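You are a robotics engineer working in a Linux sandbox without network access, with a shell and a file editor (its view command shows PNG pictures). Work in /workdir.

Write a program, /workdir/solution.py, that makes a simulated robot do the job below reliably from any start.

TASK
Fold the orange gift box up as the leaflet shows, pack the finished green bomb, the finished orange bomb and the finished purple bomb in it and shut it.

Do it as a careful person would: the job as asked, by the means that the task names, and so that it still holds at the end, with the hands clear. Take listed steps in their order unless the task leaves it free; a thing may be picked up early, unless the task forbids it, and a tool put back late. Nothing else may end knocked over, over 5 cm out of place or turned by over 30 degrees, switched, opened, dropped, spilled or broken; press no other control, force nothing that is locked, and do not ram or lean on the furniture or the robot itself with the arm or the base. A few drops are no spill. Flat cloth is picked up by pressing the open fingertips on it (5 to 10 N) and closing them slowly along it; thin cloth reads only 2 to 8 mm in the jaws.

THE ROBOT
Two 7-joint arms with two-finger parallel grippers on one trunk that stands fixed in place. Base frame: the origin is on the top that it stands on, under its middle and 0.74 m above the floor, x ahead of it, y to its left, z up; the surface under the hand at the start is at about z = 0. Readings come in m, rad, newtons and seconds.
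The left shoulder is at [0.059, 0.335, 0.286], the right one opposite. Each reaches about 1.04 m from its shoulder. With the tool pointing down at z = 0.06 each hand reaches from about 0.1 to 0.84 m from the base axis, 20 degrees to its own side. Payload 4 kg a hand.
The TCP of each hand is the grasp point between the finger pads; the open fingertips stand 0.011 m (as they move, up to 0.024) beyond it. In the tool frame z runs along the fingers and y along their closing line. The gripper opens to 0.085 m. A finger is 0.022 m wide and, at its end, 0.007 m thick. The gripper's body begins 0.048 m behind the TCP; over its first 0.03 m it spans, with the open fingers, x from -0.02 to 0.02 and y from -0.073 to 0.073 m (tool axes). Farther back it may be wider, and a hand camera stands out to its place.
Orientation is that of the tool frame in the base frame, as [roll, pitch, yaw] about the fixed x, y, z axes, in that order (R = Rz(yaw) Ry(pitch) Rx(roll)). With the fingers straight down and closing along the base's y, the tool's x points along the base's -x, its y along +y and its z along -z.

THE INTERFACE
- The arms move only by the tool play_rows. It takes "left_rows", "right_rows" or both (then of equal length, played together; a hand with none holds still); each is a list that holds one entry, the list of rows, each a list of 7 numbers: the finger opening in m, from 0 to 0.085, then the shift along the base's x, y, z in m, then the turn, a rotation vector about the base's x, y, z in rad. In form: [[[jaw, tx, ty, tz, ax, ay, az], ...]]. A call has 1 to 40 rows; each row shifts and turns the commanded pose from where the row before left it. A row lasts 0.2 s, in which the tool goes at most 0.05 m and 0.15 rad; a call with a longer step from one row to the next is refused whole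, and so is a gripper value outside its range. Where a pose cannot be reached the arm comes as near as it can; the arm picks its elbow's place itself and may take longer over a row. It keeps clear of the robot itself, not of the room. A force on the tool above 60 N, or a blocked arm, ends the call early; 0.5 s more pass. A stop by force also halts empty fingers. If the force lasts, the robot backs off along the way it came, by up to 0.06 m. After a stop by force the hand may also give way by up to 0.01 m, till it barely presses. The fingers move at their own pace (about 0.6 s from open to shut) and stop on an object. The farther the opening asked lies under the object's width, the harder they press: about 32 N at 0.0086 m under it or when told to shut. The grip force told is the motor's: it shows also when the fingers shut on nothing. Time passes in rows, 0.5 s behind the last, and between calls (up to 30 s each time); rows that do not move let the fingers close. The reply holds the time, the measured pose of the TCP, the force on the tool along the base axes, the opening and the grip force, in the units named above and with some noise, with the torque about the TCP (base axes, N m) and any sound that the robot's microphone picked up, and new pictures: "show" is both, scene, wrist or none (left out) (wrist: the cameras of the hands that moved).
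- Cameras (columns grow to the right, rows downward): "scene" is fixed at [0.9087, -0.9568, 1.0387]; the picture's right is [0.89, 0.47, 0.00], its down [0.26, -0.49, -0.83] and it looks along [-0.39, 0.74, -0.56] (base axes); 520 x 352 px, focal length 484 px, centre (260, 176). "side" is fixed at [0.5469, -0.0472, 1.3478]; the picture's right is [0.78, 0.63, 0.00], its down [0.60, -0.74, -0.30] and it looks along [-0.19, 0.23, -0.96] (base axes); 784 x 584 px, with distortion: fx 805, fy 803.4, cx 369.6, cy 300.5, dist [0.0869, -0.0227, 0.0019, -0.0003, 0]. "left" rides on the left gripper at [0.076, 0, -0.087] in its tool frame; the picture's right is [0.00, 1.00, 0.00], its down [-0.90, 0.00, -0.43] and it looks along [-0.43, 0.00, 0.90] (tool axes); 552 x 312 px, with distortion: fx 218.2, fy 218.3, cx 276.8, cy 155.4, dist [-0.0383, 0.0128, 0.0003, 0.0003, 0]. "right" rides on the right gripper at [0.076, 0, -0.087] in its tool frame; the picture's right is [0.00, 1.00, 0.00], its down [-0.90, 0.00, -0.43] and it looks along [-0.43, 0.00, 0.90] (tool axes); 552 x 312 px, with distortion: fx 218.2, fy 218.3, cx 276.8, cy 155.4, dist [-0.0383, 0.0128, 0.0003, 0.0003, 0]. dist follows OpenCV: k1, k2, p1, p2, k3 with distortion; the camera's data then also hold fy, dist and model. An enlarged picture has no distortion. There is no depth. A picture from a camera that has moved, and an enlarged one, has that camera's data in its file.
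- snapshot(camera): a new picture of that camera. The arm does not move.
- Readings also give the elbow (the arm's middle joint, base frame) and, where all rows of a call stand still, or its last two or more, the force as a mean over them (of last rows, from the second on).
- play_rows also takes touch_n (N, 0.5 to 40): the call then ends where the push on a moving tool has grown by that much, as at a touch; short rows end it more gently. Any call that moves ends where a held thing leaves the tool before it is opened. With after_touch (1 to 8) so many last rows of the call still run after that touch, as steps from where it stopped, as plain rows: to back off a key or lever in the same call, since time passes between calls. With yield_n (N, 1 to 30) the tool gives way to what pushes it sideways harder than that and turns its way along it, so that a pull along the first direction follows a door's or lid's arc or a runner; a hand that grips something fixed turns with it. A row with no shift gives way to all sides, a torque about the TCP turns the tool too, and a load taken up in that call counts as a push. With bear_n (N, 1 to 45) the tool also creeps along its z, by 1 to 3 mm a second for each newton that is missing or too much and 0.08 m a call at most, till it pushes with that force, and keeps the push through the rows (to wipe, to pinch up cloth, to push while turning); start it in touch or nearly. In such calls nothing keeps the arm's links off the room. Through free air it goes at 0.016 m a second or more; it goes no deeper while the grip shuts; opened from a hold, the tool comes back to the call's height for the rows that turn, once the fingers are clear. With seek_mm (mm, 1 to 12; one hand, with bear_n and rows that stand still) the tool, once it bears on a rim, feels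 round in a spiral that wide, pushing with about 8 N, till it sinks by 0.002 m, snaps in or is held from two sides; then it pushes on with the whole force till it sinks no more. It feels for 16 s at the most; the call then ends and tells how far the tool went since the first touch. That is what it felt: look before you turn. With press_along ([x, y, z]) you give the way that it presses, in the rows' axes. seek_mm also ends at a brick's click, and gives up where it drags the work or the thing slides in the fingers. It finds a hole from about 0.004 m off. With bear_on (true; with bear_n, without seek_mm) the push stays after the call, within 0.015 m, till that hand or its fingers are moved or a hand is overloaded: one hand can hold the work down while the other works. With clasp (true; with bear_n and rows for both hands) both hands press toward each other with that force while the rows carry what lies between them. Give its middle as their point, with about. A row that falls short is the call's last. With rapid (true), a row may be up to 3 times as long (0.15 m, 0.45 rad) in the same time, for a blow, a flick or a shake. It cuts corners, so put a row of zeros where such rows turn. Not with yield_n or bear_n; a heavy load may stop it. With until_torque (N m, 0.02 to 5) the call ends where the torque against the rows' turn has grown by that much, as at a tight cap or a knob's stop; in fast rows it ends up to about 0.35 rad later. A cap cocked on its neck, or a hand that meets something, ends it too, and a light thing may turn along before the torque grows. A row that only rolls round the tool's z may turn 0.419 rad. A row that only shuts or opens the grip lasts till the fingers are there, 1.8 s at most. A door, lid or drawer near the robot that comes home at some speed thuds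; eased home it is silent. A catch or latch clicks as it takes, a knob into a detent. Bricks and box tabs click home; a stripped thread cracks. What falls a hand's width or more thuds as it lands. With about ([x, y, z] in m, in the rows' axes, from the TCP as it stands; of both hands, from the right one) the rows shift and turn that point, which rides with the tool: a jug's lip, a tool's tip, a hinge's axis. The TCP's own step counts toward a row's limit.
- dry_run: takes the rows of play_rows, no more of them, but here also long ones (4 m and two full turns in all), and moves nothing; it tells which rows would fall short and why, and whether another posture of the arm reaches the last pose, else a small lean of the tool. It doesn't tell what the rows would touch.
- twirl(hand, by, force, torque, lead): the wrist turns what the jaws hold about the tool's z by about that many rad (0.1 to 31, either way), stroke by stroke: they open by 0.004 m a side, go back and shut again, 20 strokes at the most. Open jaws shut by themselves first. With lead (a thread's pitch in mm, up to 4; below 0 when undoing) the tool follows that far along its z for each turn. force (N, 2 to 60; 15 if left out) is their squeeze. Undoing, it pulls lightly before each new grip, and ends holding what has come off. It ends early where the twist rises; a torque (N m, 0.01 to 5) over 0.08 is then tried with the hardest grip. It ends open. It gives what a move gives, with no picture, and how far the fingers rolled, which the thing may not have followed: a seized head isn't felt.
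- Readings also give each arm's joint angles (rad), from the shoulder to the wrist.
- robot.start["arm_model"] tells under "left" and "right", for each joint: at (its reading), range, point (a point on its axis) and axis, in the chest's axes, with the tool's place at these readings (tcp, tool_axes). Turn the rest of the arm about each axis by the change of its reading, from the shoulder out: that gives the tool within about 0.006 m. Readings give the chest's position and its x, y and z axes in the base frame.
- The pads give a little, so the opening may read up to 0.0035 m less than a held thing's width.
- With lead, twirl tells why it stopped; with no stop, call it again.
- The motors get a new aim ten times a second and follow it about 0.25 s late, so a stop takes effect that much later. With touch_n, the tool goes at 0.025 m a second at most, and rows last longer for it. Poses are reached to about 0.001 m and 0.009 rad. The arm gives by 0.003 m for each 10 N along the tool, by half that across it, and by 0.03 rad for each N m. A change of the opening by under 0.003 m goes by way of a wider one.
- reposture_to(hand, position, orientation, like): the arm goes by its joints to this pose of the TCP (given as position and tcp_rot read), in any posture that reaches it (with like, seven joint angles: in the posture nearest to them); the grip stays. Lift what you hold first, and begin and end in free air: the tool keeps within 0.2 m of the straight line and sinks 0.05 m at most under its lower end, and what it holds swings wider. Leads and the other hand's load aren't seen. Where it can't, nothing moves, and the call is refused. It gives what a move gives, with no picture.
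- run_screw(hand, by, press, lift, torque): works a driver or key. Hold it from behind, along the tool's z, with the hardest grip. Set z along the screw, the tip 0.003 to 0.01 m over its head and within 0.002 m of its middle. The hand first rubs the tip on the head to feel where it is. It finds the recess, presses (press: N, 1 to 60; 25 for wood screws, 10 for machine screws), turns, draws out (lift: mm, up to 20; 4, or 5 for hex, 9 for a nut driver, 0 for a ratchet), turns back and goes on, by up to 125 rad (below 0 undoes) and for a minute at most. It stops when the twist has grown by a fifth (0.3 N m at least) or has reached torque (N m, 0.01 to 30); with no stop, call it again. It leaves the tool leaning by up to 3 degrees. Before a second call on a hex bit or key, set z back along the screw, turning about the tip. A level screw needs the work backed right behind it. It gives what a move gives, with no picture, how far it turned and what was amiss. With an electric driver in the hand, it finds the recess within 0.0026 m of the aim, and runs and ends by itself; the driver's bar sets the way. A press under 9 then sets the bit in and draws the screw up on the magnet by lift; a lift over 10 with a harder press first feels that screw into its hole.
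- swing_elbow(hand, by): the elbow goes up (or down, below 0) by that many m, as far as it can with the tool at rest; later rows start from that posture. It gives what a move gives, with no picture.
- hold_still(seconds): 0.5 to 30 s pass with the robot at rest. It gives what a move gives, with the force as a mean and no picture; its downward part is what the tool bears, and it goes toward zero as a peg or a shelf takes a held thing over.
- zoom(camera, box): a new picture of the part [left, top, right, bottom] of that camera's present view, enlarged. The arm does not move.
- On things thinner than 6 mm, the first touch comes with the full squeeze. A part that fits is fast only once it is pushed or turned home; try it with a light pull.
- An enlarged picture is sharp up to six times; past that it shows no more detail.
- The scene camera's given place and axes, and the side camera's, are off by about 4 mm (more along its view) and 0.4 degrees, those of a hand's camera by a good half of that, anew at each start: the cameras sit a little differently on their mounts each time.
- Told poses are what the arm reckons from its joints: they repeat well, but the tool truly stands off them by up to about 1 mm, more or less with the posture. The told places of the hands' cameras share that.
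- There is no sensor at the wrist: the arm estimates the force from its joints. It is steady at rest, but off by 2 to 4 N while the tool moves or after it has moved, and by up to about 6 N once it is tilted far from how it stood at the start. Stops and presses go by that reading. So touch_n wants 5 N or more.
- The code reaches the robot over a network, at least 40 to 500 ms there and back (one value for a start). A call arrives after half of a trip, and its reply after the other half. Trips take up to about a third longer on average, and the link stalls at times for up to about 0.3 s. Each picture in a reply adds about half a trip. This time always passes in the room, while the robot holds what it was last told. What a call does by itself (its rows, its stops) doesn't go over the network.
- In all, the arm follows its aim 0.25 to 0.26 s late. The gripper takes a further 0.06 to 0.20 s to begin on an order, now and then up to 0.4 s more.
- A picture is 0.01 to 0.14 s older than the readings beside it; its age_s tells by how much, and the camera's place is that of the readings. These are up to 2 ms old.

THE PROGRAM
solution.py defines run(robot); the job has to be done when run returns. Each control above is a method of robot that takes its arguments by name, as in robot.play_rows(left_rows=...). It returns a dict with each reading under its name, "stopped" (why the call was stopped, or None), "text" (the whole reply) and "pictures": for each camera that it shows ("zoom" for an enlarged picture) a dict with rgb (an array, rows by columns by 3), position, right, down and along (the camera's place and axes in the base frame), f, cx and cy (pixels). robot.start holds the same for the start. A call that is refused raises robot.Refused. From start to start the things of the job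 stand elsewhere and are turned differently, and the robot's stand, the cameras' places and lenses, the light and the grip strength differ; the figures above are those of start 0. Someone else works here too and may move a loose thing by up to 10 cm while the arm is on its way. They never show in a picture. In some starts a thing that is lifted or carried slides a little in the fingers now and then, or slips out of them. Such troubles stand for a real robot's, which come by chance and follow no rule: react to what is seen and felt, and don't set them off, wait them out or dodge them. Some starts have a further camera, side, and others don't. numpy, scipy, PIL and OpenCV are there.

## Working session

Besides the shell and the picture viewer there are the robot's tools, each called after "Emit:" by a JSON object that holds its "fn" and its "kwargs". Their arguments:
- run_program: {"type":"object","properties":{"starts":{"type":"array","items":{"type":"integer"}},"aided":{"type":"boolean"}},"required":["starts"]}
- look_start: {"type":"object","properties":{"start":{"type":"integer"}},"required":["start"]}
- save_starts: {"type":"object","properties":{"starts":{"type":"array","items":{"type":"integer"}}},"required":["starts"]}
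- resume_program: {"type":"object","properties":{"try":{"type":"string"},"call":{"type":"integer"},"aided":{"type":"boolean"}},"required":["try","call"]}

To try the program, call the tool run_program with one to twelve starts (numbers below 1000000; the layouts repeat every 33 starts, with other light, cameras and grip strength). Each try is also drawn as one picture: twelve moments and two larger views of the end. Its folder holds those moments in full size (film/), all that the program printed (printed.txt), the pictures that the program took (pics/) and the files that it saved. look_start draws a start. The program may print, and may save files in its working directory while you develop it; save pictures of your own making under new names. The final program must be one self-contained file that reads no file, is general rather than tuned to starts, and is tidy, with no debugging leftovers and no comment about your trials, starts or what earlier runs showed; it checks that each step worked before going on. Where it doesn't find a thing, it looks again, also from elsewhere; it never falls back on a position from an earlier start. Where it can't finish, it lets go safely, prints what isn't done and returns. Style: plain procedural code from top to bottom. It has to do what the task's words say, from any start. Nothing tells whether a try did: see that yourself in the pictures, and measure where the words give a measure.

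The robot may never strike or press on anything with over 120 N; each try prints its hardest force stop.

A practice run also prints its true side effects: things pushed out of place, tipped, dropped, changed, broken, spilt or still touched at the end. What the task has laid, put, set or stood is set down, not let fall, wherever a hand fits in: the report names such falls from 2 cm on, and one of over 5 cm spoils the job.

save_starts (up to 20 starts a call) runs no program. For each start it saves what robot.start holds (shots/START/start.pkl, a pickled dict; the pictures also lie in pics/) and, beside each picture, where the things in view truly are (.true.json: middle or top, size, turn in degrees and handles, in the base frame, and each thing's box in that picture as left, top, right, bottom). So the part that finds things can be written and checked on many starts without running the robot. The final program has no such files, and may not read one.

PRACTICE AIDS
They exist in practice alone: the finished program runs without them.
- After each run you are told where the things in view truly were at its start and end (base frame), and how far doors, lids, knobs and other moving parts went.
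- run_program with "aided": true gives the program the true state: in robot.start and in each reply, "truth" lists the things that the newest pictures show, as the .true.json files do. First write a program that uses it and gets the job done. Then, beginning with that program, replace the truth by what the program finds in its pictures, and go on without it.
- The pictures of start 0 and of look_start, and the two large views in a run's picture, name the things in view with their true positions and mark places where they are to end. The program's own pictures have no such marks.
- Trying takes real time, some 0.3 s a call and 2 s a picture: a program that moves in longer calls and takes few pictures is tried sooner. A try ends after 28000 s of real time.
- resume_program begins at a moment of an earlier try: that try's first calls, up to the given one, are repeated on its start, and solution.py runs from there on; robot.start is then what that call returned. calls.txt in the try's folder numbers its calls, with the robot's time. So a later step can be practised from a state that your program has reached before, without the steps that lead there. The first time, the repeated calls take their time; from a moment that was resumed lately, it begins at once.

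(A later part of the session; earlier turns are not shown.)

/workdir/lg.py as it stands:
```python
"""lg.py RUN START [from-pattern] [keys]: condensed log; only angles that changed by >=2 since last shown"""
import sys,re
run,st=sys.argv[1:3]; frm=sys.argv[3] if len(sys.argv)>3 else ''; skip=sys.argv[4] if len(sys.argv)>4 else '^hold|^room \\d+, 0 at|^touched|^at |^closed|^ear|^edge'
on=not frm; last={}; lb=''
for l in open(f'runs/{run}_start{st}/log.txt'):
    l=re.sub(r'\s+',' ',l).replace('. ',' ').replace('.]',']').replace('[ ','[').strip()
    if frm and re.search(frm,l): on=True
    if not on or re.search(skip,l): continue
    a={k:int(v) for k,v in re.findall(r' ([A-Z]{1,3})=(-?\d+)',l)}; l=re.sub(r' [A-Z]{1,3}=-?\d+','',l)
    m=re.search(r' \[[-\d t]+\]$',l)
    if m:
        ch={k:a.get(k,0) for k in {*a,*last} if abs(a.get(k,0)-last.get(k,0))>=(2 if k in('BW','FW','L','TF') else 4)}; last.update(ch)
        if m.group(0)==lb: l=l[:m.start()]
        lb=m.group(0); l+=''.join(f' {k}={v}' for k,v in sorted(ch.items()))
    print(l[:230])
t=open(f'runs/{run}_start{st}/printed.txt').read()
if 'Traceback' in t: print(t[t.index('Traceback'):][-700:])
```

```bash
cd /workdir; python3 lg.py 066 190 | cut -c1-200 | head -120; ls runs | grep -E 'start(30|63|96|129|162|195)$'
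```

```text
#8 survey 0.97 t=31 err[-0.4 0.3 -0.4] [([1.3, 1.9, 3.2, -1 , -1.3, 0.6]), ([0.4, 1.4, 1.4, -0.4, 0.3, 0.5])]
green [415 87 37.5] 0.63
purple [376 264 37.5] 0.68
orange [394 174 37.5] 0.70
room -41, 15 at [290 -220 56.5] [168 -54 68]
pushed to [149.6 -156.4 68.4] r [166 84 131] F[-0 1 0] g0 [150 -135 69]
#10 look 0.93 t=66 err[0.3 0.7 -0.5]
pushed to [194.6 -192.2 41.8] r [188 66 131] F[0 -1 0] g0 [197 -177 51]
#12 look 0.96 t=96 err[-0.3 -0.4 -0.6]
pushed to [207.7 -220.5 47.5] r [140 215 130] F[-0 -0 1] g0 [205 -218 46]
#14 look 0.99 t=122 err[0.5 -0.1 -0.4]
pushed to [161.7 -146.1 82 ] l [230 -61 130] F[-1 1 -1] g0 [149 -150 75]
#16 look 0.92 t=148 err[-0.4 0.5 -0.1]
pushed to [194.7 -177.8 54.3] r [187 67 131] F[0 -1 0] g0 [195 -179 58]
#18 look 0.97 t=178 err[-0.1 0.4 -0.7]
pushed to [172.4 -144.7 74.7] l [229 -63 130] F[-1 1 -2] g0 [166 -152 73]
#20 look 0.96 t=203 err[-0.1 0.5 0.1]
pushed to [211.1 -181.2 52.5] r [189 66 130] F[-1 -1 1] g0 [202 -188 52]
#22 look 0.97 t=232 err[0.2 0.1 0.1]
pushed to [214.4 -230.6 49.2] r [141 215 130] F[-0 -0 0] g0 [217 -221 51]
untwisted right [36.9 28.7 -54.3 115.1 30.1 51.2 -107.6] [79.3 5.7 3.1 92.5 0 81.2 -76.4]
#24 look 0.99 t=262 err[0.3 -0.1 -0.2]
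pushed to [167.1 -153.5 87.2] l [226 -63 130] F[-1 2 -1] g0 [154 -159 78]
untwisted right [71.4 -21.7 82.9 102 21.9 81.8 7.8] [-16.9 1.3 17.4 97.1 -0.1 81.5 34.3]
#26 look 0.95 t=296 err[-0.1 -0 0.1]
pushed to [207.2 -208.6 51.4] r [189 67 130] F[0 -1 0] g0 [200 -210 51]
#28 look 0.98 t=325 err[0.7 -0 -0.1]
pushed to [163.1 -152.8 80.4] l [229 -62 131] F[-0 1 -1] g0 [158 -155 69]
#30 look 0.96 t=352 err[0.2 0.6 0 ]
pushed to [186.8 -177.8 52.2] r [229 64 131] F[0 -1 0] g0 [186 -176 55]
#32 look 0.94 t=378 err[0.1 -0.2 0.2]
pushed to [190 -179.7 53.2] l [189 66 131] F[-2 0 -1] g0 [188 -179 54]
#34 look 0.96 t=397 err[0.3 -0.4 -0.3]
pushed to [207.8 -201.1 42.6] l [188 66 131] F[-0 0 -1] g0 [202 -203 43]
#36 look 0.97 t=418 err[0.6 0.2 -0.5]
pushed to [162.5 -128.7 79 ] l [228 -61 131] F[1 2 -0] g0 [148 -138 76]
#38 look 0.93 t=448 err[-0.5 0.6 -0.5]
pushed to [193.9 -165.2 54.9] r [188 67 131] F[-1 -1 0] g0 [195 -169 57]
untwisted right [25.6 34.2 -53.9 106.8 33 55.8 -94.4] [61.3 12.6 -0.9 84.2 -0.1 83.2 -62.2]
#40 look 0.97 t=481 err[-0.3 0.6 0.2]
pushed to [198.7 -171.8 55.2] l [188 66 131] F[-2 2 -3] g0 [197 -171 56]
untwisted right [21.8 2.6 59.5 101.8 -2.6 76.9 37.9] [-28.8 2.2 5.8 96.6 -0.4 81.3 34.5]
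#42 look 0.98 t=509 err[-0 -0.4 -0.2]
pushed to [166.3 -127.3 78.8] l [228 -61 131] F[-1 1 -2] g0 [157 -134 77]
#44 look 0.96 t=534 err[-0.6 0.1 -0.4]
pushed to [154.4 -263.1 77.6] l [164 82 130] F[-2 1 -2] g0 [155 -251 82]
#46 look 0.98 t=559 err[-0.2 -0.4 -0.3]
pushed to [203.9 -274.1 61 ] l [189 66 131] F[-1 2 -1] g0 [199 -279 61]
#48 look 0.98 t=582 err[0.6 -0 0.4]
pushed to [164.7 -238.2 84.4] l [228 -63 130] F[-1 3 -1] g0 [160 -246 83]
#50 look 0.99 t=606 err[-0.2 0.1 0 ]
pushed to [209.4 -267.4 62.4] l [188 66 130] F[-2 0 -2] g0 [203 -274 63]
#52 look 1.00 t=628 err[0.5 -0.9 -0.5]
pushed to [167.9 -234.7 85.5] l [227 -62 130] F[-1 1 -2] g0 [164 -242 84]
#54 look 0.98 t=651 err[0.1 -0.3 -0.4]
pushed to [213.9 -263.3 63 ] l [188 65 130] F[-1 1 -2] g0 [209 -271 63]
#56 look 0.98 t=672 err[0.3 0.1 -0.1]
pushed to [173.3 -231 85.9] l [229 -62 130] F[-1 1 -2] g0 [170 -240 85]
#58 look 0.98 t=694 err[0.1 0.2 -0.7]
pushed to [220.2 -260.1 63.7] l [189 66 130] F[-1 2 -2] g0 [210 -270 63]
#60 look 0.98 t=717 err[0.7 -0.5 0.2]
pushed to [174.6 -230.8 86.2] l [228 -63 131] F[1 3 -2] g0 [171 -239 85]
#62 look 0.99 t=740 err[-0.4 0.4 -0.1]
pushed to [233.4 -267.1 58.5] l [189 67 131] F[-2 1 -1] g0 [238 -268 63]
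#64 look 1.00 t=763 err[0.9 -0.4 -0.2]
pushed to [190.4 -220.1 92.3] l [228 -62 130] F[1 3 -1] g0 [187 -230 91]
#66 look 0.99 t=789 err[0.5 0.2 -0.3]
pushed to [252.9 -251.9 64.2] l [188 66 129] F[0 2 -1] g0 [247 -259 65]
#68 look 1.00 t=814 err[1 -0.7 -0.4]
pushed to [197.9 -213 94.1] l [229 -62 130] F[0 2 -1] g0 [195 -222 93]
#70 look 0.98 t=838 err[0.5 0.4 -0.4]
untwisted left [29 29 -55.4 64.5 23.6 97.2 -77.3] [60.5 20.7 3 65.7 -1.1 93.8 -57.6]
pushed to [253.3 -244.5 64 ] l [229 64 130] F[-1 1 -2] g0 [247 -256 65]
#72 look 0.98 t=865 err[0.3 -0.3 -0.3]
pushed to [197.2 -209.6 94.1] l [229 -61 130] F[1 1 -1] g0 [195 -220 93]
#74 look 0.98 t=888 err[0.7 0.2 -0.1]
pushed to [253.6 -242.4 64.3] l [227 63 131] F[0 0 -1] g0 [249 -253 65]
#76 look 0.96 t=911 err[1 -0.4 -0.1]
pushed to [199.8 -206.9 94.3] l [229 -62 131] F[-0 2 -1] g0 [194 -214 92]
#78 look 0.97 t=935 err[0 0.3 0.2]
pushed to [260 -234.1 65.7] l [188 66 131] F[-1 2 -2] g0 [251 -244 66]
#80 look 0.99 t=959 err[1 -0.4 -0.4]
pushed to [201.2 -198.5 95 ] l [228 -62 130] F[1 2 -2] g0 [199 -209 94]
#82 look 0.97 t=982 err[0.3 0.3 -0.5]
pushed to [257.3 -230.8 64.9] l [229 63 130] F[-1 2 -2] g0 [251 -243 65]
#84 look 0.98 t=1006 err[0.5 -0.7 0.2]
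pushed to [201 -197.5 94.6] l [228 -62 131] F[0 2 -1] g0 [198 -208 93]
#86 look 0.96 t=1030 err[0.1 0.2 0.1]
pushed to [256.1 -230.1 64.5] l [228 62 131] F[-1 2 -3] g0 [248 -243 64]
#88 look 0.99 t=1055 err[0.9 -0.1 0.3]
#90 look 0.98 t=1062 err[1.3 -0.4 0.3]
front crease -1 1
#91 look 1.00 t=1069 err[0.3 -2.8 0.4]
lifted r [-40 -138 -0] F[-2 -1 1] g0 [248 -245 64] FW=20
#93 look 0.98 t=1106 err[1 -0.6 0.3]/20
== creasing the front wall [248 -244 64]
room -38, 13 at [292.5 -222 58 ]
pushed to [199.3 -197.5 93.7] l [228 -62 130] F[1 3 -1] g0 [202 -212 94]
#95 look 0.98 t=1137 err[-0.1 0.1 -0.7]
pushed to [257.8 -247.2 64.5] l [227 64 130] F[-1 1 -1] g0 [253 -251 64]
#97 look 0.98 t=1160 err[0.2 -0.4 0.3]
pushed to [203.4 -204.4 93.8] l [227 -62 130] F[0 2 -2] g0 [201 -217 93]
#99 look 0.98 t=1184 err[-0 -0.6 -0.7]
untwisted left [29.2 27.4 -52.3 65.4 21.5 96.6 -75.6] [59.7 20 2.4 66.5 -0.5 93.7 -57.4]
pushed to [247.1 -233.2 70 ] l [227 64 130] F[-0 2 -1] g0 [248 -239 72]
#101 look 0.99 t=1212 err[-0.2 -0 -0.5]
pushed to [206.4 -204.9 94.5] l [228 -62 131] F[2 2 -2] g0 [206 -216 94]
#103 look 0.96 t=1235 err[-0.2 0.3 -0.3]
pushed to [272.3 -234.3 67.2] l [188 67 131] F[-0 2 -1] g0 [265 -246 68]
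#105 look 0.95 t=1259 err[0.6 -0.2 -0 ]
pushed to [206.8 -200.7 95.6] l [188 -65 128] F[-1 2 -1] g0 [205 -213 94]
#107 look 0.96 t=1283 err[0.1 0.1 -0.6]
pushed to [261 -248.1 64.6] l [228 64 131] F[-1 1 -2] g0 [264 -247 68]
#109 look 0.97 t=1306 err[-0 0.4 -0.3]
pushed to [205.5 -200.8 95.3] l [188 -65 130] F[-0 2 -2] g0 [205 -216 94]
#111 look 0.96 t=1328 err[0.5 0.6 -0.3]
pushed to [261.6 -250.3 64.9] l [229 63 130] F[-1 3 -0] g0 [262 -252 66]
#113 look 0.99 t=1350 err[-0 0.2 -0.3]
pushed to [205.1 -204 93.3] l [189 -64 131] F[1 2 -2] g0 [204 -220 92]
#115 look 0.96 t=1372 err[0.3 0.2 -0.1]
048_start30
057_start63
064_start162
066_start195
```

```bash
cd /workdir; cat src/c_track.py; cat src/c_view.py
```

```text
# ---------------------------------------------------------------- pictures

def project(view, points):
    """Pixel columns, rows and depths of points in the base frame."""
    local = (points - view.place) @ view.axes
    depth = np.maximum(local[..., 2], 15)
    return view.cx + view.f * local[..., 0] / depth, view.cy + view.f * local[..., 1] / depth, depth


def pixel(image, u, v, outside=0):
    """The image's values at these places."""
    u, v = np.rint(u).astype(int), np.rint(v).astype(int)
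    inside = (u >= 0) & (u < image.shape[1]) & (v >= 0) & (v < image.shape[0])
    return np.where(inside, image[v * inside, u * inside], outside)


def aim_camera(view, mount):
    """Correct the camera's told pose by a shift and a turn in its own axes."""
    place, axes = view.told
    view.place, view.axes = place + axes @ mount[:3], axes @ turn(*mount[3:])


def robot_balls(hand):
    """Balls (x, y, z, radius) that cover what a hand's camera may see of the robot."""
    def link(a, b, radius):
        return np.linspace([*a, radius], [*b, radius], 12)

    tcp, axes, gap = measured(other(hand))
    balls = np.concatenate([HAND_BALLS, [[0, side * gap / 2, z, 24] for side in (1, -1) for z in (15, 40)]])
    parts = [np.c_[tcp + (balls[:, :3] * [1, 1, -1] + [0, 0, 24]) @ axes.T, balls[:, 3]], link([0, 0, 20], [0, 0, 500], 35)]
    for name in HANDS:
        parts += [link(SHOULDER[name] * [1, 1, 0.1], SHOULDER[name], 55), link(SHOULDER[name], 1000 * np.array(S.last[name + '_elbow']), 55)]
    return np.concatenate(parts)


def unhidden(view):
    """The pixels that the robot does not hide."""
    v, u = np.indices(view.rgb.shape[:2])
    aside = abs(u - view.cx) - 1.9 * measured(view.hand)[2] / 2
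    free = (v < 180 + 0.6 * np.maximum(aside - 35, 0)) & (v < 286)
    if holds_bomb(view.hand):
        free &= np.hypot(u - view.cx, v - 205) > 62
    else:
        free |= (aside < -12) & (v < 286)
    free, balls = (free & (view.rgb.sum(-1) > 0)).astype(np.uint8), robot_balls(view.hand)
    for u, v, depth, radius in zip(*project(view, balls[:, :3]), balls[:, 3]):
        if depth > 60:
            cv2.circle(free, (int(u), int(v)), int(view.f * (radius + 8) / depth), 0, -1)
    return cv2.erode(free, np.ones((3, 3), np.uint8)) > 0


def read_colours(view):
    """Measure the picture's colours against the bare table's and tell card (1) from what is surely no card (-1)."""
    v, u = np.indices(view.free.shape)
    rays = np.stack([u - view.cx, v - view.cy, 0 * u + view.f], -1) @ view.axes.T
    spots = view.place - rays * view.place[2] / np.minimum(rays[..., 2:], -1)
    view.over_table = on_map(S.table, spots[..., 0], spots[..., 1]) > 5
    colours = view.rgb[view.over_table & view.free]
    if len(colours) < 500:
        raise Failed('the table is not in view')
    blueness = colours[:, 2] / (colours[:, 0] + 20)
    view.colour = cv2.GaussianBlur(view.rgb / np.median(colours[blueness >= np.quantile(blueness, 0.6)], 0), (0, 0), 0.6) + 0.01
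    red, green, blue = np.moveaxis(view.colour, -1, 0)
    card = (green < 0.68 * red) & (blue < 0.47 * red) & (red > 0.3)
    clear = ((green > 0.74 * red) | (blue > 0.6 * red)) & (red > 0.35)
    view.card = (card.astype(np.float32) - clear) * view.free
    standing = np.clip((0.475 - green / red) / 0.05, -1, 1) * (view.card > 0)  # card that stands upright shows a deeper orange
    view.evidence = np.float32(np.dstack([np.where(view.over_table, view.card, np.minimum(view.card, 0)), 0.6 * standing * view.over_table]))
    view.chroma, view.shade = (red - blue) / (red + blue + 0.1), np.log(red)


def take_view(hand):
    """A new picture of a hand's camera, without distortion."""
    shot = dbg_snap(S.robot.snapshot(camera=hand))['pictures'][hand]
    dbg_shot(hand, shot)
    lens = np.array([[shot['f'], 0, shot['cx']], [0, shot.get('fy', shot['f']), shot['cy']], [0, 0, 1]])
    even = np.array([[shot['f'], 0, shot['cx']], [0, shot['f'], shot['cy']], [0, 0, 1]])
    view = SimpleNamespace(hand=hand, f=shot['f'], cx=shot['cx'], cy=shot['cy'],
                           told=(1000 * np.array(shot['position']), np.array([shot['right'], shot['down'], shot['along']]).T),
                           rgb=cv2.undistort(np.float32(shot['rgb']), lens, np.array(shot.get('dist', np.zeros(5))), None, even))
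    aim_camera(view, S.mounts[hand])
    view.free = unhidden(view)
    read_colours(view)
    return view


# ---------------------------------------------------------------- following the box

NAMES = list(PANELS)
MOVED_BY = np.array([[hangs_on(panel, crease) for crease in NAMES] for panel in NAMES])


def make_rims():
    """Points along the panels' outlines (panel, place, direction, way out), and each panel's sides as half planes."""
    rims, sides = [], []
    for index, name in enumerate(NAMES):
        outline = np.array([[x, y, 0.] for x, y in PANELS[name][3]])
        points, directions = along_outline(outline, 9)
        outward = np.cross(directions, [0, 0, 1])
        outward *= np.sign(((points - outline.mean(0)) * outward).sum(1))[:, None]
        rims.append(np.c_[np.full(len(points), index), points, directions, outward])
        sides.append(np.resize(np.unique(np.c_[outward[:, :2], (points * outward).sum(1)].round(3), axis=0), (8, 3)))
    rims = np.concatenate(rims)
    return rims[:, 0].astype(int), rims[:, 1:4], rims[:, 4:7], rims[:, 7:], np.array(sides)


RIM_PANEL, RIM_POINT, RIM_ALONG, RIM_OUT, PANEL_SIDES = make_rims()


def posed(box, angles):
    """The panels' axes and shifts in the base frame."""
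    axes, shifts = frames(angles)
    return turn(z=box[2]) @ axes, to_world(shifts, box)


def first_hit(view, pose, points):
    """How far behind each point its ray from the camera first meets the card."""
    axes, shifts = pose
    start = np.einsum('kj,kji->ki', view.place - shifts, axes)[:, None]
    rays = (points - view.place) @ axes
    share = -start[..., 2] / (rays[..., 2] + 1e-9)
    spots = start[..., :2] + share[..., None] * rays[..., :2]
    met = (spots @ PANEL_SIDES[..., :2].transpose(0, 2, 1) < PANEL_SIDES[:, None, :, 2] + 0.5).all(-1) & (share > 0)
    return (np.where(met, share, np.inf).min(0) - 1) * np.linalg.norm(points - view.place, axis=1)


def rims_seen(view, pose, which=slice(None)):
    """The rim points' places, their ways out across the line of sight, and how far behind them the next card is."""
    axes, shifts = pose[0][RIM_PANEL[which]], pose[1][RIM_PANEL[which]]
    points, along, outward = (np.einsum('nij,nj->ni', axes, part[which]) for part in (RIM_POINT, RIM_ALONG, RIM_OUT))
    across = np.cross(points + shifts - view.place, along)
    across *= np.sign((across * outward).sum(1, keepdims=True)) / (np.linalg.norm(across, axis=1, keepdims=True) + 1e-9)
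    points += shifts + HALF_CARD * axes[..., 2] * np.sign((across * axes[..., 2]).sum(1, keepdims=True))
    return points, across, np.minimum(first_hit(view, pose, points + 1.5 * across), first_hit(view, pose, points + 6 * across))


def across_picture(view, points, across):
    """Where points lie in the picture, the direction of `across` there, and the pixels that a millimetre along it makes."""
    u, v, _ = project(view, points)
    normal = (across @ view.axes)[:, :2]
    length = np.linalg.norm(normal, axis=1)
    return u, v, normal / length[:, None], view.f / ((points - view.place) @ view.axes[:, 2] * length)


def measure_outline(view, pose, reach):
    """Measure, in pixels, how far the card's edges lie from the model's: by colour against the table, else by shading.

    Returns the rim points found, their places, ways out, pixels a mm and distances, and how many of the outline's points were met and sought."""
    points, across, behind = rims_seen(view, pose)
    u, v, normal, scale = across_picture(view, points, across)
    offsets = np.arange(-reach - 3, reach + 3.1, 0.5)
    us, vs = np.float32(u[:, None] + offsets * normal[:, :1]), np.float32(v[:, None] + offsets * normal[:, 1:])
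    chroma, shade = (cv2.remap(image, us, vs, cv2.INTER_LINEAR) for image in (view.chroma, view.shade))
    card, free = pixel(view.card, us, vs), pixel(view.free, us, vs, False)
    inside = (card[:, :-12] > 0) & free[:, 6:-6] & free[:, 12:]
    against_table = inside & (card[:, 12:] < 0) & np.isinf(behind)[:, None]
    shaded = ~against_table.any(1, keepdims=True) & (reach < 6)
    step = np.where(shaded, abs(shade[:, 4:-8] - shade[:, 8:-4]) / 2, chroma[:, 4:-8] - chroma[:, 8:-4])
    edges = np.where(shaded, inside, against_table)
    best = np.clip((step * edges / (1 + (offsets[6:-6] / reach) ** 2)).argmax(1), 1, step.shape[1] - 2)
    before, peak, after = (step[np.arange(len(best)), best + shift] for shift in (-1, 0, 1))
    distance = offsets[6 + best] + 0.5 * np.clip((before - after) / np.minimum(2 * (before - 2 * peak + after), -1e-6), -1, 1)
    shown = (behind > 8) & (scale > 0) & free[:, len(offsets) // 2]
    found = shown & edges[np.arange(len(best)), best] & (peak > 0.08)
    met = found & (abs(distance) < 1.5)
    sought = (shown & np.isinf(behind)) * np.where(pixel(view.over_table, u, v, False), 1, 0.4 * met)
    return np.flatnonzero(found), points[found], across[found], scale[found], distance[found], sought @ met, sought.sum()


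def refine(views, box, angles, play_of, mount_play=(0.5, 0.05)):
    """Fit the box's pose, the creases (each within its play) and the cameras' mounts to the card's outline in the views.

    Returns these and the share of the outline that was met."""
    start = np.array([*box, *(angles.get(name, 0) for name in NAMES), *S.mounts['left'], *S.mounts['right']], float)
    stiffness = 1 / np.array([50, 50, 20, *(play_of[name] for name in NAMES), *np.tile(np.repeat(mount_play, 3), 2)]) ** 2
    state, mount_at = start.copy(), {'left': slice(-12, -6), 'right': slice(-6, None)}
    hinges, hinge_axes = (np.array([[*PANELS[name][part], 0.] for name in NAMES]) for part in (1, 2))
    for reach in (12, 12, 8, 8, 5, 5, 3, 3, 3):
        pose = posed(state[:3], dict(zip(NAMES, state[3:])))
        hinge, hinge_axis = np.einsum('kij,kj->ki', pose[0], hinges) + pose[1], np.einsum('kij,kj->ki', pose[0], hinge_axes)
        normal, pull, met, total = np.diag(stiffness), stiffness * (start - state), 0, 0
        for view in views:
            aim_camera(view, state[mount_at[view.hand]])
            rim, points, across, scale, distance, hits, sought = measure_outline(view, pose, reach)
            slope = np.zeros((len(rim), len(state)))
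            slope[:, :2] = across[:, :2]
            slope[:, 2] = np.radians(np.cross(points - [*state[:2], 0], across)[:, 2])
            slope[:, 3:-12] = np.radians((np.cross(points[:, None] - hinge, across[:, None]) * hinge_axis).sum(-1)) * MOVED_BY[RIM_PANEL[rim]]
            slope[:, mount_at[view.hand]] = -np.c_[across @ view.axes, np.radians(np.cross(points - view.place, across) @ view.axes)]
            slope *= scale[:, None]
            weight = 1 / (1 + (3.5 * distance / reach) ** 2)
            normal += (slope.T * weight) @ slope
            pull += (slope.T * weight) @ distance
            met, total = met + hits, total + sought
        state += np.linalg.solve(normal, pull)
    return state[:3], dict(zip(NAMES, state[3:])), {hand: state[mount_at[hand]] for hand in HANDS}, met / max(total, 1)


def drawn_card(view, pose):
    """The model as a picture: where there is card, and whether it stands (1) or lies (-1) there."""
    image = np.zeros(view.evidence.shape, np.float32)
    outlines = [(np.array(PANELS[name][3]) @ axes[:, :2].T + shift, axes[:, 2]) for name, axes, shift in zip(NAMES, *pose)]
    for outline, normal in sorted(outlines, key=lambda panel: panel[0][:, 2].mean()):
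        u, v, _ = project(view, outline)
        upward = normal[2] * np.sign(normal @ (view.place - outline[0]))
        cv2.fillConvexPoly(image, np.int32(np.c_[u, v] * 8), (1, float(np.interp(upward, [0.3, 0.85], [1, -1]))), shift=3)
    return image


def near_card(view, pixels):
    return cv2.dilate(drawn_card(view, posed(S.box, S.angles))[..., 0], np.ones((2 * pixels + 1,) * 2, np.uint8)) > 0


def likeness(views, box, angles):
    """How well a shape agrees with the views."""
    pose = posed(box, angles)
    return sum(np.vdot(view.evidence, drawn_card(view, pose)) for view in views)


def seek_box(views, box, angles, reach, swing, unsure=()):
    """A few poses near `box` in which the panels that do not hang on an unsure crease lie well on card."""
    def best_of(boxes, points):
        spots = np.stack(np.broadcast_arrays(*placed_at(points, boxes), points[:, 2]), -1)
        cover = sum(pixel(view.evidence[..., 0], *project(view, spots)[:2]).mean(-1) for view in views)
        return cover.max(), boxes[cover.argmax()]

    outlines = [outline for name, outline in folded(angles).items() if not any(hangs_on(name, crease) for crease in unsure if crease != 'floor')]
    inner, outer = (np.concatenate([share * along_outline(outline, spacing)[0] + (1 - share) * outline.mean(0) for outline in outlines])
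                    for share, spacing in ((0.65, 45), (0.93, 28)))
    shifts, near = np.arange(-reach, reach + 1, 10 + reach / 50), np.arange(-16, 17, 4)
    covers, boxes = zip(*[best_of(box + lattice(shifts, shifts, [yaw]), inner) for yaw in np.arange(-swing, swing + 1, 6)])
    peaks = np.flatnonzero(covers == ndimage.maximum_filter1d(covers, 5))
    return [best_of(boxes[peak] + lattice(near, near, np.arange(-8, 9, 2)), outer)[1] for peak in sorted(peaks, key=lambda peak: -covers[peak])[:5]]


def seek_creases(views, box, angles, hoped):
    """The angles of the creases in `hoped` that suit the views best, searched from where they were and from where they should be."""
    turns = [{name: 1} for name in hoped if name != 'floor']
    turns += [{name: 1, child: way} for name in hoped for child in hoped if PANELS[child][0] == name for way in [1 if name == 'floor' else -1]]

    def worth(shape):
        return likeness(views, box, shape) - 1.5 * sum(min(abs(shape[name] - hoped[name]), 40) for name in hoped)

    def climbed(angles):
        for steps in (np.arange(-120, 121, 6), np.arange(-18, 19, 3), np.arange(-4, 5)):
            for ways in turns:
                tries = [{**angles, **{name: angles[name] + way * step for name, way in ways.items()}} for step in sorted(steps, key=abs)]
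                angles = max((shape for shape in tries if all(RANGES[name][0] <= shape[name] <= RANGES[name][1] for name in ways) or shape == angles),
                             key=worth)
        return angles

    return max(climbed({**angles, **hoped}), climbed(angles), key=worth) if hoped else angles


RANGES = {name: (-60, 125) if name[0] in ('ear', 'wing') or name in ('lid', 'tuck') else (0, 45 if name == 'floor' else 112) for name in NAMES}


def follow(views, reach=130):
    """Find the box's pose anew, and the angles of the creases in S.hoped. Tells whether the outline then fits the pictures."""
    def fitted(box):
        fit = refine(views, box, seek_creases(views, box, angles, hoped), play_of)
        return refine(views, fit[0], seek_creases(views, fit[0], angles, {name: fit[1][name] for name in hoped}), play_of) if hoped else fit

    angles, hoped = {name: angle(name) for name in NAMES}, S.hoped
    play_of = {name: 15 if name in hoped else 0.01 if name == 'floor' else 2.5 for name in NAMES}
    fits = [fitted(S.box)]
    if hoped and fits[0][3] < 0.9:
        fits += [fit for fit in [refine(views, S.box, {**angles, **hoped}, play_of)] if fit[3] > fits[0][3] + 0.06]
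    if fits[-1][3] < 0.72:
        fits += [fitted(box) for box in seek_box(views, S.box, angles, reach, min(0.45 * reach, 180), hoped)[:3]]
    box, found, _, met = max(fits, key=lambda fit: fit[3])
    fitting = met > (0.58 if apart(box, S.box) < 250 else 0.8)
    if fitting:
        loose = ('front', 'back', 'lid') if found['back'] > 50 else ()
        S.box, S.angles, S.hoped = box, {name: np.clip(found[name], *RANGES[name]) if name in (*hoped, *loose) else angles[name] for name in NAMES}, {}
    dbg_seen('look', met, hoped)
    return fitting


# ---------------------------------------------------------------- the table and what stands on it

def from_above(views, image_of):
    """A map of the table's plane: the mean of an image over the views that show each cell, and their number."""
    total, count = 0, 0
    for view in views:
        u, v, _ = project(view, np.stack([MAP_X, MAP_Y, 0 * MAP_X], -1))
        total, count = total + pixel(image_of(view) * view.free, u, v), count + pixel(view.free, u, v, False)
    return total / np.maximum(count, 1), count


def find_table(views):
    """Take the rectangle that holds the most cells of the table's colour and the fewest others."""
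    def best_span(sums):
        rise = np.r_[0, np.cumsum(sums)]
        end = (rise - np.minimum.accumulate(rise)).argmax()
        return slice(rise[:end + 1].argmin(), end)

    def rectangle(yaw):
        cells = [np.rint((cos(a) * MAP_X + sin(a) * MAP_Y)[::2, ::2] / 8 + 150).astype(int) for a in (yaw, yaw + 90)]
        turned, across = np.bincount((300 * cells[0] + cells[1]).ravel(), votes[::2, ::2].ravel(), 90000).reshape(300, 300), slice(110, 190)
        for _ in range(3):
            along = best_span(turned[:, across].sum(1))
            across = best_span(turned[along].sum(0))
        return turned[along, across].sum(), yaw, along, across

    votes, _ = from_above(views, lambda view: np.where((abs(view.chroma) < 0.1) & (view.shade > -0.8), 1, np.where(view.card > 0, -0.3, -1)))
    _, yaw, *spans = max(map(rectangle, range(-45, 45)), key=lambda found: found[0])
    inside = [abs((cos(a) * MAP_X + sin(a) * MAP_Y) / 8 + 150.5 - (span.start + span.stop) / 2) < (span.stop - span.start) / 2
              for a, span in zip((yaw, yaw + 90), spans)]
    S.table = -distance_from(inside[0] & inside[1])


def bomb_pixels(view, colour):
    """1 where the picture has the bomb's colour, -1 where it has not, 0 where it cannot tell."""
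    red, green, blue = np.moveaxis(view.colour, -1, 0)
    if colour == 'orange':
        return view.card * ~near_card(view, 3)
    mine = (green > 1.2 * red) & (green > 1.2 * blue) if colour == 'green' else (blue > 1.35 * green) & (red > 1.1 * green)
    return (2. * (mine & (view.colour.sum(-1) > 0.3)) - 1) * view.free


def resting(places):
    """The middles of bombs that rest at these places."""
    return np.c_[places, BOMB_RADIUS + np.where(on_map(S.board, *places.T) < 8, BOARD_HEIGHT, 0)]


def sight_axes(view, points):
    """The ways to the right, down and ahead as the camera looks at these points."""
    rays = points - view.place
    right = np.cross(view.axes[:, 1], rays)
    return [way / np.linalg.norm(way, axis=-1, keepdims=True) for way in (right, np.cross(rays, right), rays)]


def seek_bomb(views, colour, near=None):
    """The best place for a ball of that colour, with other colours around it, and how well it fits (up to 1)."""
    def fits(places):
        centres, total, count = resting(places), 0, 0
        for view, image in zip(views, images):
            right, down, _ = sight_axes(view, centres)
            seen = pixel(image, *project(view, centres[:, None] + ring[:, :1] * right[:, None] + ring[:, 1:] * down[:, None])[:2])
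            total, count = total + seen @ signs, count + abs(seen) @ abs(signs)
        return centres, total / (count + 0.2 * len(views)) - (0 if near is None else np.linalg.norm(centres[:, :2] - near[:2], axis=1) / 1500)

    ring = BOMB_RADIUS * np.array([[share * cos(a), share * sin(a)] for share in (0.6, 0.88, 1.12, 1.3) for a in range(0, 360, 20)])
    signs, images = np.repeat([1, 1, -1, -1], 18) / 72, [bomb_pixels(view, colour) for view in views]
    places = np.stack([MAP_X, MAP_Y, 0 * MAP_X + 32], -1)[(S.table > -10) & (S.leaflet > -20) & (MAP_X > -50)]
    places = places[sum(pixel(ndimage.maximum_filter(image, 5), *project(view, places)[:2]) for view, image in zip(views, images)) > 0, :2]
    if not len(places):
        return near, -1
    centres, scores = fits(places)
    centres, scores = fits(centres[scores.argmax(), :2] + lattice(range(-6, 7), range(-6, 7)))
    return centres[scores.argmax()], scores.max()


def seek_orange_in_box(views):
    """Tell a ball of the card's own colour by its shading and its white eyes. Returns its middle and a full fit, or None."""
    centres, total = to_world(lattice(range(-76, 77, 2), range(-26, 27, 2), [BOMB_RADIUS + 2])), 0
    rings = BOMB_RADIUS * np.array([[[[share * cos(a), share * sin(a)]] for a in range(0, 360, 12)] for share in (0.3, 0.6, 0.8, 0.92, 1.08)])
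    for view in views:
        (right, down, _), (red, green, blue) = sight_axes(view, centres), np.moveaxis(view.colour, -1, 0)
        u, v, _ = project(view, centres + rings[..., :1] * right + rings[..., 1:] * down)
        shade, hue = (pixel(np.where(view.card > 0, image, np.nan), u, v, np.nan) for image in (view.shade, green / red))
        cues = [0.6 * abs(shade[3] - shade[4]).clip(0, 0.25), 0.43 * (shade[1] - shade[3]).clip(-0.2, 0.25),
                0.35 * (shade[2] - shade[4]).clip(-0.2, 0.3), (hue[4] - hue[2]).clip(-0.05, 0.05)]
        white = pixel((blue > 0.6 * red) & (green > 0.7 * red) & (green < 1.2 * red) & (red > 0.5), u, v)
        total += (np.nansum(cues, 0).mean(0) + 0.3 * white[:3].mean((0, 1)).clip(0, 0.1) - 0.17 * white[4].mean(0)) / len(views)
    return (centres[total.argmax()], 1) if total.max() > 0.15 else None


def seek_lie(views, colour, near):
    """Fit the part of a bomb that its cup leaves bare. Returns its middle, its tilt, the heading of its top and the overlap (up to 1)."""
    lies = np.r_[[[0, 0]], lattice(BOMB_TILTS, range(0, 360, 10))]
    tops = np.c_[sin(lies[:, 0]) * cos(lies[:, 1]), sin(lies[:, 0]) * sin(lies[:, 1]), cos(lies[:, 0])]
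    centres, spots = resting(near[:2] + lattice(*[range(-20, 21, 2)] * 2)), lattice(*[np.linspace(-1.25, 1.25, 26)] * 2)
    depth, both, either = 1 - dot(spots, spots), 0, 1
    for view in views:
        right, down, ahead = sight_axes(view, near)
        across = spots @ [right, down]
        bare = np.float32((depth > 0) & ((across - np.sqrt(abs(depth)) * ahead) @ tops.T > -0.2))
        image, (u, v, distance) = np.float32(bomb_pixels(view, colour)), project(view, near)
        found = np.argwhere(image > 0)[:, ::-1]
        found = found[np.hypot(*(found - [u, v]).T) < 38 * view.f / distance]
        if len(found) > 20:
            cv2.fillConvexPoly(image, cv2.convexHull(np.int32(found)), 1)
        seen = pixel(image, *project(view, centres[:, None] + 25 * across)[:2])
        both, either = both + np.float32(seen > 0) @ bare, either + (seen > 0).sum(1, keepdims=True) + np.float32((seen < 0) + 0.2 * (seen == 0)) @ bare
    fits = both / either
    i, j = np.unravel_index((fits - 0.07 * (lies[:, 0] > 0)).argmax(), fits.shape)
    return centres[i], *lies[j], fits[i, j]


def find_leaflet(views):
    """The distances from the leaflet, which is known by its orange drawings."""
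    drawn, count = from_above(views, lambda view: (view.chroma > 0.2) & ~near_card(view, 6))
    drawn = ndimage.binary_opening((drawn > 0.22) & (count > 0) & (S.table > 25) & (S.board > 60), iterations=2)
    if not drawn.any():
        return disc(0, 0, -1000)
    groups, _ = ndimage.label(distance_from(drawn) < 70)
    cells = np.argwhere(drawn & (groups == np.bincount(groups[drawn]).argmax()))
    return distance_from(cv2.fillConvexPoly(np.zeros(drawn.shape, np.uint8), cv2.convexHull(np.int32(cells[:, ::-1])), 1) > 0) - 25


def note_things():
    """List what the hands and the card must keep clear of, each as a map of distances and a height."""
    S.things = [(S.board, BOARD_HEIGHT + 1), (S.leaflet, 280)] + [(disc(*centre[:2], 30), 74) for centre in S.bombs.values() if not in_box(centre)]


def find_things(views):
    """Find the bombs, the board under them and the leaflet. Tells whether all bombs were seen."""
    S.board, S.leaflet, found = disc(0, 0, np.inf), disc(0, 0, -1000), {}
    for colour in ('green', 'purple', 'orange'):
        found[colour], fit = seek_bomb(views, colour, np.mean([*found.values()], 0) if colour == 'orange' else None)
        dbg_log(colour, found[colour], '%.2f' % fit)
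        if fit < 0.35:
            return False
    a, b = max(((a, b) for a in found.values() for b in found.values()), key=lambda ends: np.linalg.norm(ends[0] - ends[1]))
    X, Y, _ = np.moveaxis(to_box(np.stack([MAP_X, MAP_Y, 0 * MAP_X], -1), [*(a + b)[:2] / 2, angle_of(*(b - a)[:2])]), -1, 0)
    S.bombs, S.board = found, distance_from((abs(X) < 50 + np.linalg.norm(b - a) / 2) & (abs(Y) < 60))
    S.leaflet = find_leaflet(views)
    note_things()
    return True


# ---------------------------------------------------------------- looking

def views_from_above(x, y, yaw=0):
    travel({hand: world_pose([np.clip(x, 300, 450), np.clip(y, -280, 280) + side * 150, 380], pointing_down(side * yaw), 85)
            for hand, side in zip(HANDS, SIDES)})
    return [take_view(hand) for hand in HANDS]


def survey():
    """Find the table, the flat blank and the other things, and learn from the blank how the cameras sit on the hands."""
    def fitted(views, box):
        return refine(views, box, {}, dict.fromkeys(NAMES, 0.01), (2.5, 0.25))

    for x, y in ((440, 0), (400, 200), (400, -200)):
        S.table, S.mounts = -disc(150, 0, 380), {hand: np.zeros(6) for hand in HANDS}
        views = views_from_above(x, y)
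        find_table(views)
        for view in views:
            read_colours(view)
        box, _, _, met = max((fitted(views, box) for box in seek_box(views, np.array([300., 0, 0]), {}, 400, 180)), key=lambda fit: fit[3])
        if met < 0.5:
            continue
        x, y, _ = to_world([0, 59, 0], box)
        for yaw in (60, -60, 0):
            views += views_from_above(x + 45 * cos(yaw), y, yaw)
        S.box, _, S.mounts, met = fitted(views, box)
        find_table(views)
        dbg_seen('survey', met)
        if met > 0.7 and find_things(views):
            return
    raise Failed('finding the blank and the bombs')


def look(hands=HANDS):
    """See where the box is and what the creases that were worked on have come to."""
    if not follow([take_view(hand) for hand in hands]):
        raise Failed('the box is not as expected')


def look_from_above():
    """Find the box from above, if need be from several places. Returns the views."""
    x, y, _ = to_world([0, 59, 0])
    for spot, reach in (((x + 45, y), 130), ((x, y, 50), 200), ((440, 0), 400), ((400, 200), 400), ((400, -200), 400)):
        views = views_from_above(*spot)
        if follow(views, reach):
            return views
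        S.hoped = {**S.angles, **S.hoped}
    raise Failed('finding the box again')
```

```bash
cd /workdir; python3 lg.py 064 162 | cut -c1-200 | head -50; echo; python3 lg.py 057 63 | cut -c1-200 | head -40; echo;  python3 lg.py 065 157 | cut -c1-200 | head -40; ls runs | grep -E '^06[3456]' | tr '\n' ' '; diff old/src_065/d_place.py src/d_place.py
```

```text
#8 survey 0.95 t=32 err[-2.2 -0.3 -0.1] [([0.4, 2 , -3.2, -3.5, -0.4, 2.7]), ([-0.3, -2 , -7.5, -3.9, 1.5, 0.2])]
green [269 -259 37.5] 0.61
purple [227 -435 37.5] 0.52
orange [248 -348 37.5] 0.65
room -32, 10 at [275 189 118] [141 80 -81]
pushed to [81.6 19.7 -75.6] r [-141 216 129] F[0 0 1] g0 [93 41 -78]
#10 look 0.98 t=69 err[-2.1 0.1 -0 ]
pushed to [81.2 91.9 -43.3] l [112 246 130] F[0 2 -1] g0 [80 104 -52]
#12 look 0.97 t=99 err[-2 0.5 -0.2]
pushed to [155.2 138.3 -15.7] l [229 -63 130] F[1 0 0] g0 [154 135 -31]
#14 look 0.96 t=134 err[-1.5 -0.6 -0.2]
pushed to [82.7 48.2 -52.6] l [46 299 130] F[-0 3 1] g0 [81 55 -49]
#16 look 0.98 t=164 err[-2 0.4 -0.2]
pushed to [154.4 93.1 -12.8] l [230 -62 131] F[0 1 1] g0 [151 104 -19]
#18 look 0.96 t=197 err[-2.2 0.2 0.3]
pushed to [179.4 188.5 14.3] l [190 -65 131] F[-0 -0 0] g0 [164 184 14]
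#20 look 0.97 t=229 err[-1.8 -0.8 0.1]
STOP a pose is out of reach right hand out of reach, approached as far as the arm can: row 12 (row 12: joint 4, 6 at its end (1 is at the shoulder); short by 0.006 m and 0.035 rad)
pushed to [163.6 164.7 7 ] r [188 65 129] F[0 -0 1] g0 [161 166 7]
#22 look 0.98 t=253 err[-2.1 0.1 -0.3]
pushed to [168.1 257.2 40.9] l [189 -66 129] F[1 -0 1] g0 [145 241 39]
#24 look 0.96 t=286 err[-1.8 -1.2 0 ]
pushed to [136.8 268.1 51.4] l [228 -65 130] F[2 1 -1] g0 [130 259 51]
#26 look 0.94 t=317 err[-1.9 -1 -0.4]
pushed to [193.2 356.2 81.2] r [-167 -85 131] F[-0 -1 0] g0 [198 338 73]
#28 look 0.96 t=344 err[-1.4 -0.4 -0.4]
pushed to [202.7 350.9 76.4] r [-165 -84 131] F[-0 1 0] g0 [204 344 75]
#30 look 0.95 t=362 err[-1.8 0.5 -0.3]
pushed to [185.7 350.4 82 ] l [228 -63 131] F[1 -2 -1] g0 [189 347 82]
#32 look 0.95 t=387 err[-1.9 -0 0.2]
pushed to [259 372.9 117.6] r [-226 63 131] F[-0 1 -0] g0 [250 378 112]
#34 look 0.96 t=415 err[-0.8 0.1 -0.2]
pushed to [266.8 255.4 84.4] l [168 -84 131] F[1 0 -1] g0 [283 255 90]
#36 look 0.95 t=446 err[-1.4 -0.1 0.3]
pushed to [261.2 123.3 72.1] l [265 -28 131] F[2 -1 -0] g0 [256 126 73]
#38 look 0.97 t=476 err[-1.2 -0 -0.3]
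pushed to [222.7 70.9 69.8] l [262 -27 130] F[1 -1 -2] g0 [230 72 70]
#40 look 0.94 t=500 err[-1.5 -0.9 0.2]
pushed to [267.2 77.9 87.3] l [-229 63 130] F[0 -0 1] g0 [259 71 81]
#42 look 0.96 t=527 err[-1.1 0.1 -0.5]
pushed to [240.1 174.7 98.4] l [-167 -83 131] F[0 -1 -1] g0 [243 170 101]
#44 look 0.95 t=554 err[-1.9 -0.3 0.3]
pushed to [273.2 187.9 118.1] l [-227 63 131] F[1 -3 -0] g0 [272 185 112]
#46 look 0.97 t=581 err[-1.3 -0.6 0.4]
pushed to [263.7 184.3 113.9] l [80 -134 131] F[-1 -2 0] g0 [267 185 114]
#48 look 0.97 t=604 err[-0.7 -0 -0.5]
pushed to [274.4 192.6 117.6] l [-187 65 131] F[-1 -1 0] g0 [275 191 117]
#50 look 0.97 t=627 err[-1.6 -0.3 -0.4]
#52 look 0.96 t=636 err[-1.8 -0.7 -0.5]
front crease 1 -1

layout 30
room -174, -5 at [170 66 -11] [141 80 -81]
pushed to [100.5 47.1 -66.2] r [-141 217 130] F[0 0 1] g0 [105 67 -73]
pushed to [185.9 76.7 -31.5] l [228 -63 131] F[3 0 -1] g0 [196 88 -45]
pushed to [180.9 64.7 -45.7] l [-45 299 131] F[2 2 -1] g0 [185 69 -46]
STOP a pose is out of reach right hand out of reach, approached as far as the arm can: row 4 (row 4: the arm would meet the other arm; short by 0.01 m and 0.0 rad)
FAILED creasing the front wall: a pose is out of reach [165 32 -37]
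STOP a pose is out of reach right hand out of reach, approached as far as the arm can: row 4 (row 4: the arm would meet the other arm; short by 0.011 m and 0.0 rad)
== creasing the front wall
room -65, -5 at [170 66 -11]
pushed to [143.1 58.6 -30.7] l [168 84 131] F[3 0 -0] g0 [148 55 -33]
pushed to [177.1 68.4 -19.4] l [187 -64 129] F[3 2 -0] g0 [177 74 -23]
pushed to [168.5 76.9 -14.7] r [111 245 130] F[1 0 1] g0 [168 78 -18]
pushed to [170.7 68.1 -12.9] r [-227 61 130] F[0 1 0] g0 [168 71 -15]
pushed to [169.5 66.1 -12.4] r [-227 60 131] F[1 -0 1] g0 [168 68 -14]
STOP a pose is out of reach left hand out of reach, approached as far as the arm can: row 24 (row 24: the arm would meet the robot's body; short by 0.006 m and 0.052 rad)
FAILED creasing the front wall: a pose is out of reach
== creasing the front wall
room -22, -5 at [170 66 -11]
STOP a pose is out of reach left hand out of reach, approached as far as the arm can: row 24 (row 24: the arm would meet the robot's body; short by 0.006 m and 0.052 rad)
FAILED creasing the front wall: a pose is out of reach
  go_home()
    ~~~~~~~^^
  File "solution.py", line 231, in go_home
    S.last = S.robot.reposture_to(hand=hand, position=[0.38, SHOULDER[hand][1] / 1000, 0.32], orientation=[np.pi, 0., 0.],
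             ~~~~~~~~~~~~~~~~~~~~^^^^^^^^^^^^^^^^^^^^^^^^^^^^^^^^^^^^^^^^^^^^^^^^^^^^^^^^^^^^^^^^^^^^^^^^^^^^^^^^^^^^^^^^^
                                  like=[0., 0.1, 0., 1.65, 0., 1.4, 0.])
                                  ^^^^^^^^^^^^^^^^^^^^^^^^^^^^^^^^^^^^^^
           ~~~~~~~~~~~~^^
Refused: it found no way there; nothing moved


063_start100 063_start101 063_start103 063_start109 063_start114 063_start122 064_start139 064_start142 064_start146 064_start148 064_start150 064_start154 064_start157 064_start158 064_start160 064_start161 064_start162 064_start163 065_start165 065_start173 065_start175 065_start177 065_start179 065_start182 065_start183 065_start189 065_start190 065_start191 065_start193 065_start194 066_start165 066_start166 066_start170 066_start175 066_start176 066_start179 066_start185 066_start187 066_start190 066_start192 066_start193 066_start195 57c57
<     """How far, in mm or quarter degrees, an arm with its elbow up is from the trunk and from the limits of its elbow and wrist."""
---
>     """How far, in mm or quarter degrees, an arm with its elbow up is from the trunk, from the unseen room behind it and from its joints' limits."""
66c66,67
<     return np.min([from_trunk - 70, from_other - 170, ahead, length - 250, 720 - length, 4 * (112 - bend), 4 * (bend - 8), 4 * (168 - roll)], 0)[..., 0]
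---
>     from_behind = np.minimum(np.linalg.norm(out, axis=-1, keepdims=True) - (wrist - SHOULDER[hand])[..., 2:] / 2, wrist[..., :1] - abs(wrist[..., 1:2]) + 520)
>     return np.min([from_trunk - 70, from_other - 170, ahead, 10 + from_behind / 4, length - 250, 720 - length, 4 * (112 - bend), 4 * (bend - 8), 4 * (168 - roll)], 0)[..., 0]Exception ignored on flushing sys.stdout:
BrokenPipeError: [Errno 32] Broken pipe
Traceback (most recent call last):
  File "/workdir/lg.py", line 5, in <module>
    for l in open(f'runs/{run}_start{st}/log.txt'):
             ~~~~^^^^^^^^^^^^^^^^^^^^^^^^^^^^^^^^^
FileNotFoundError: [Errno 2] No such file or directory: 'runs/065_start157/log.txt'
```

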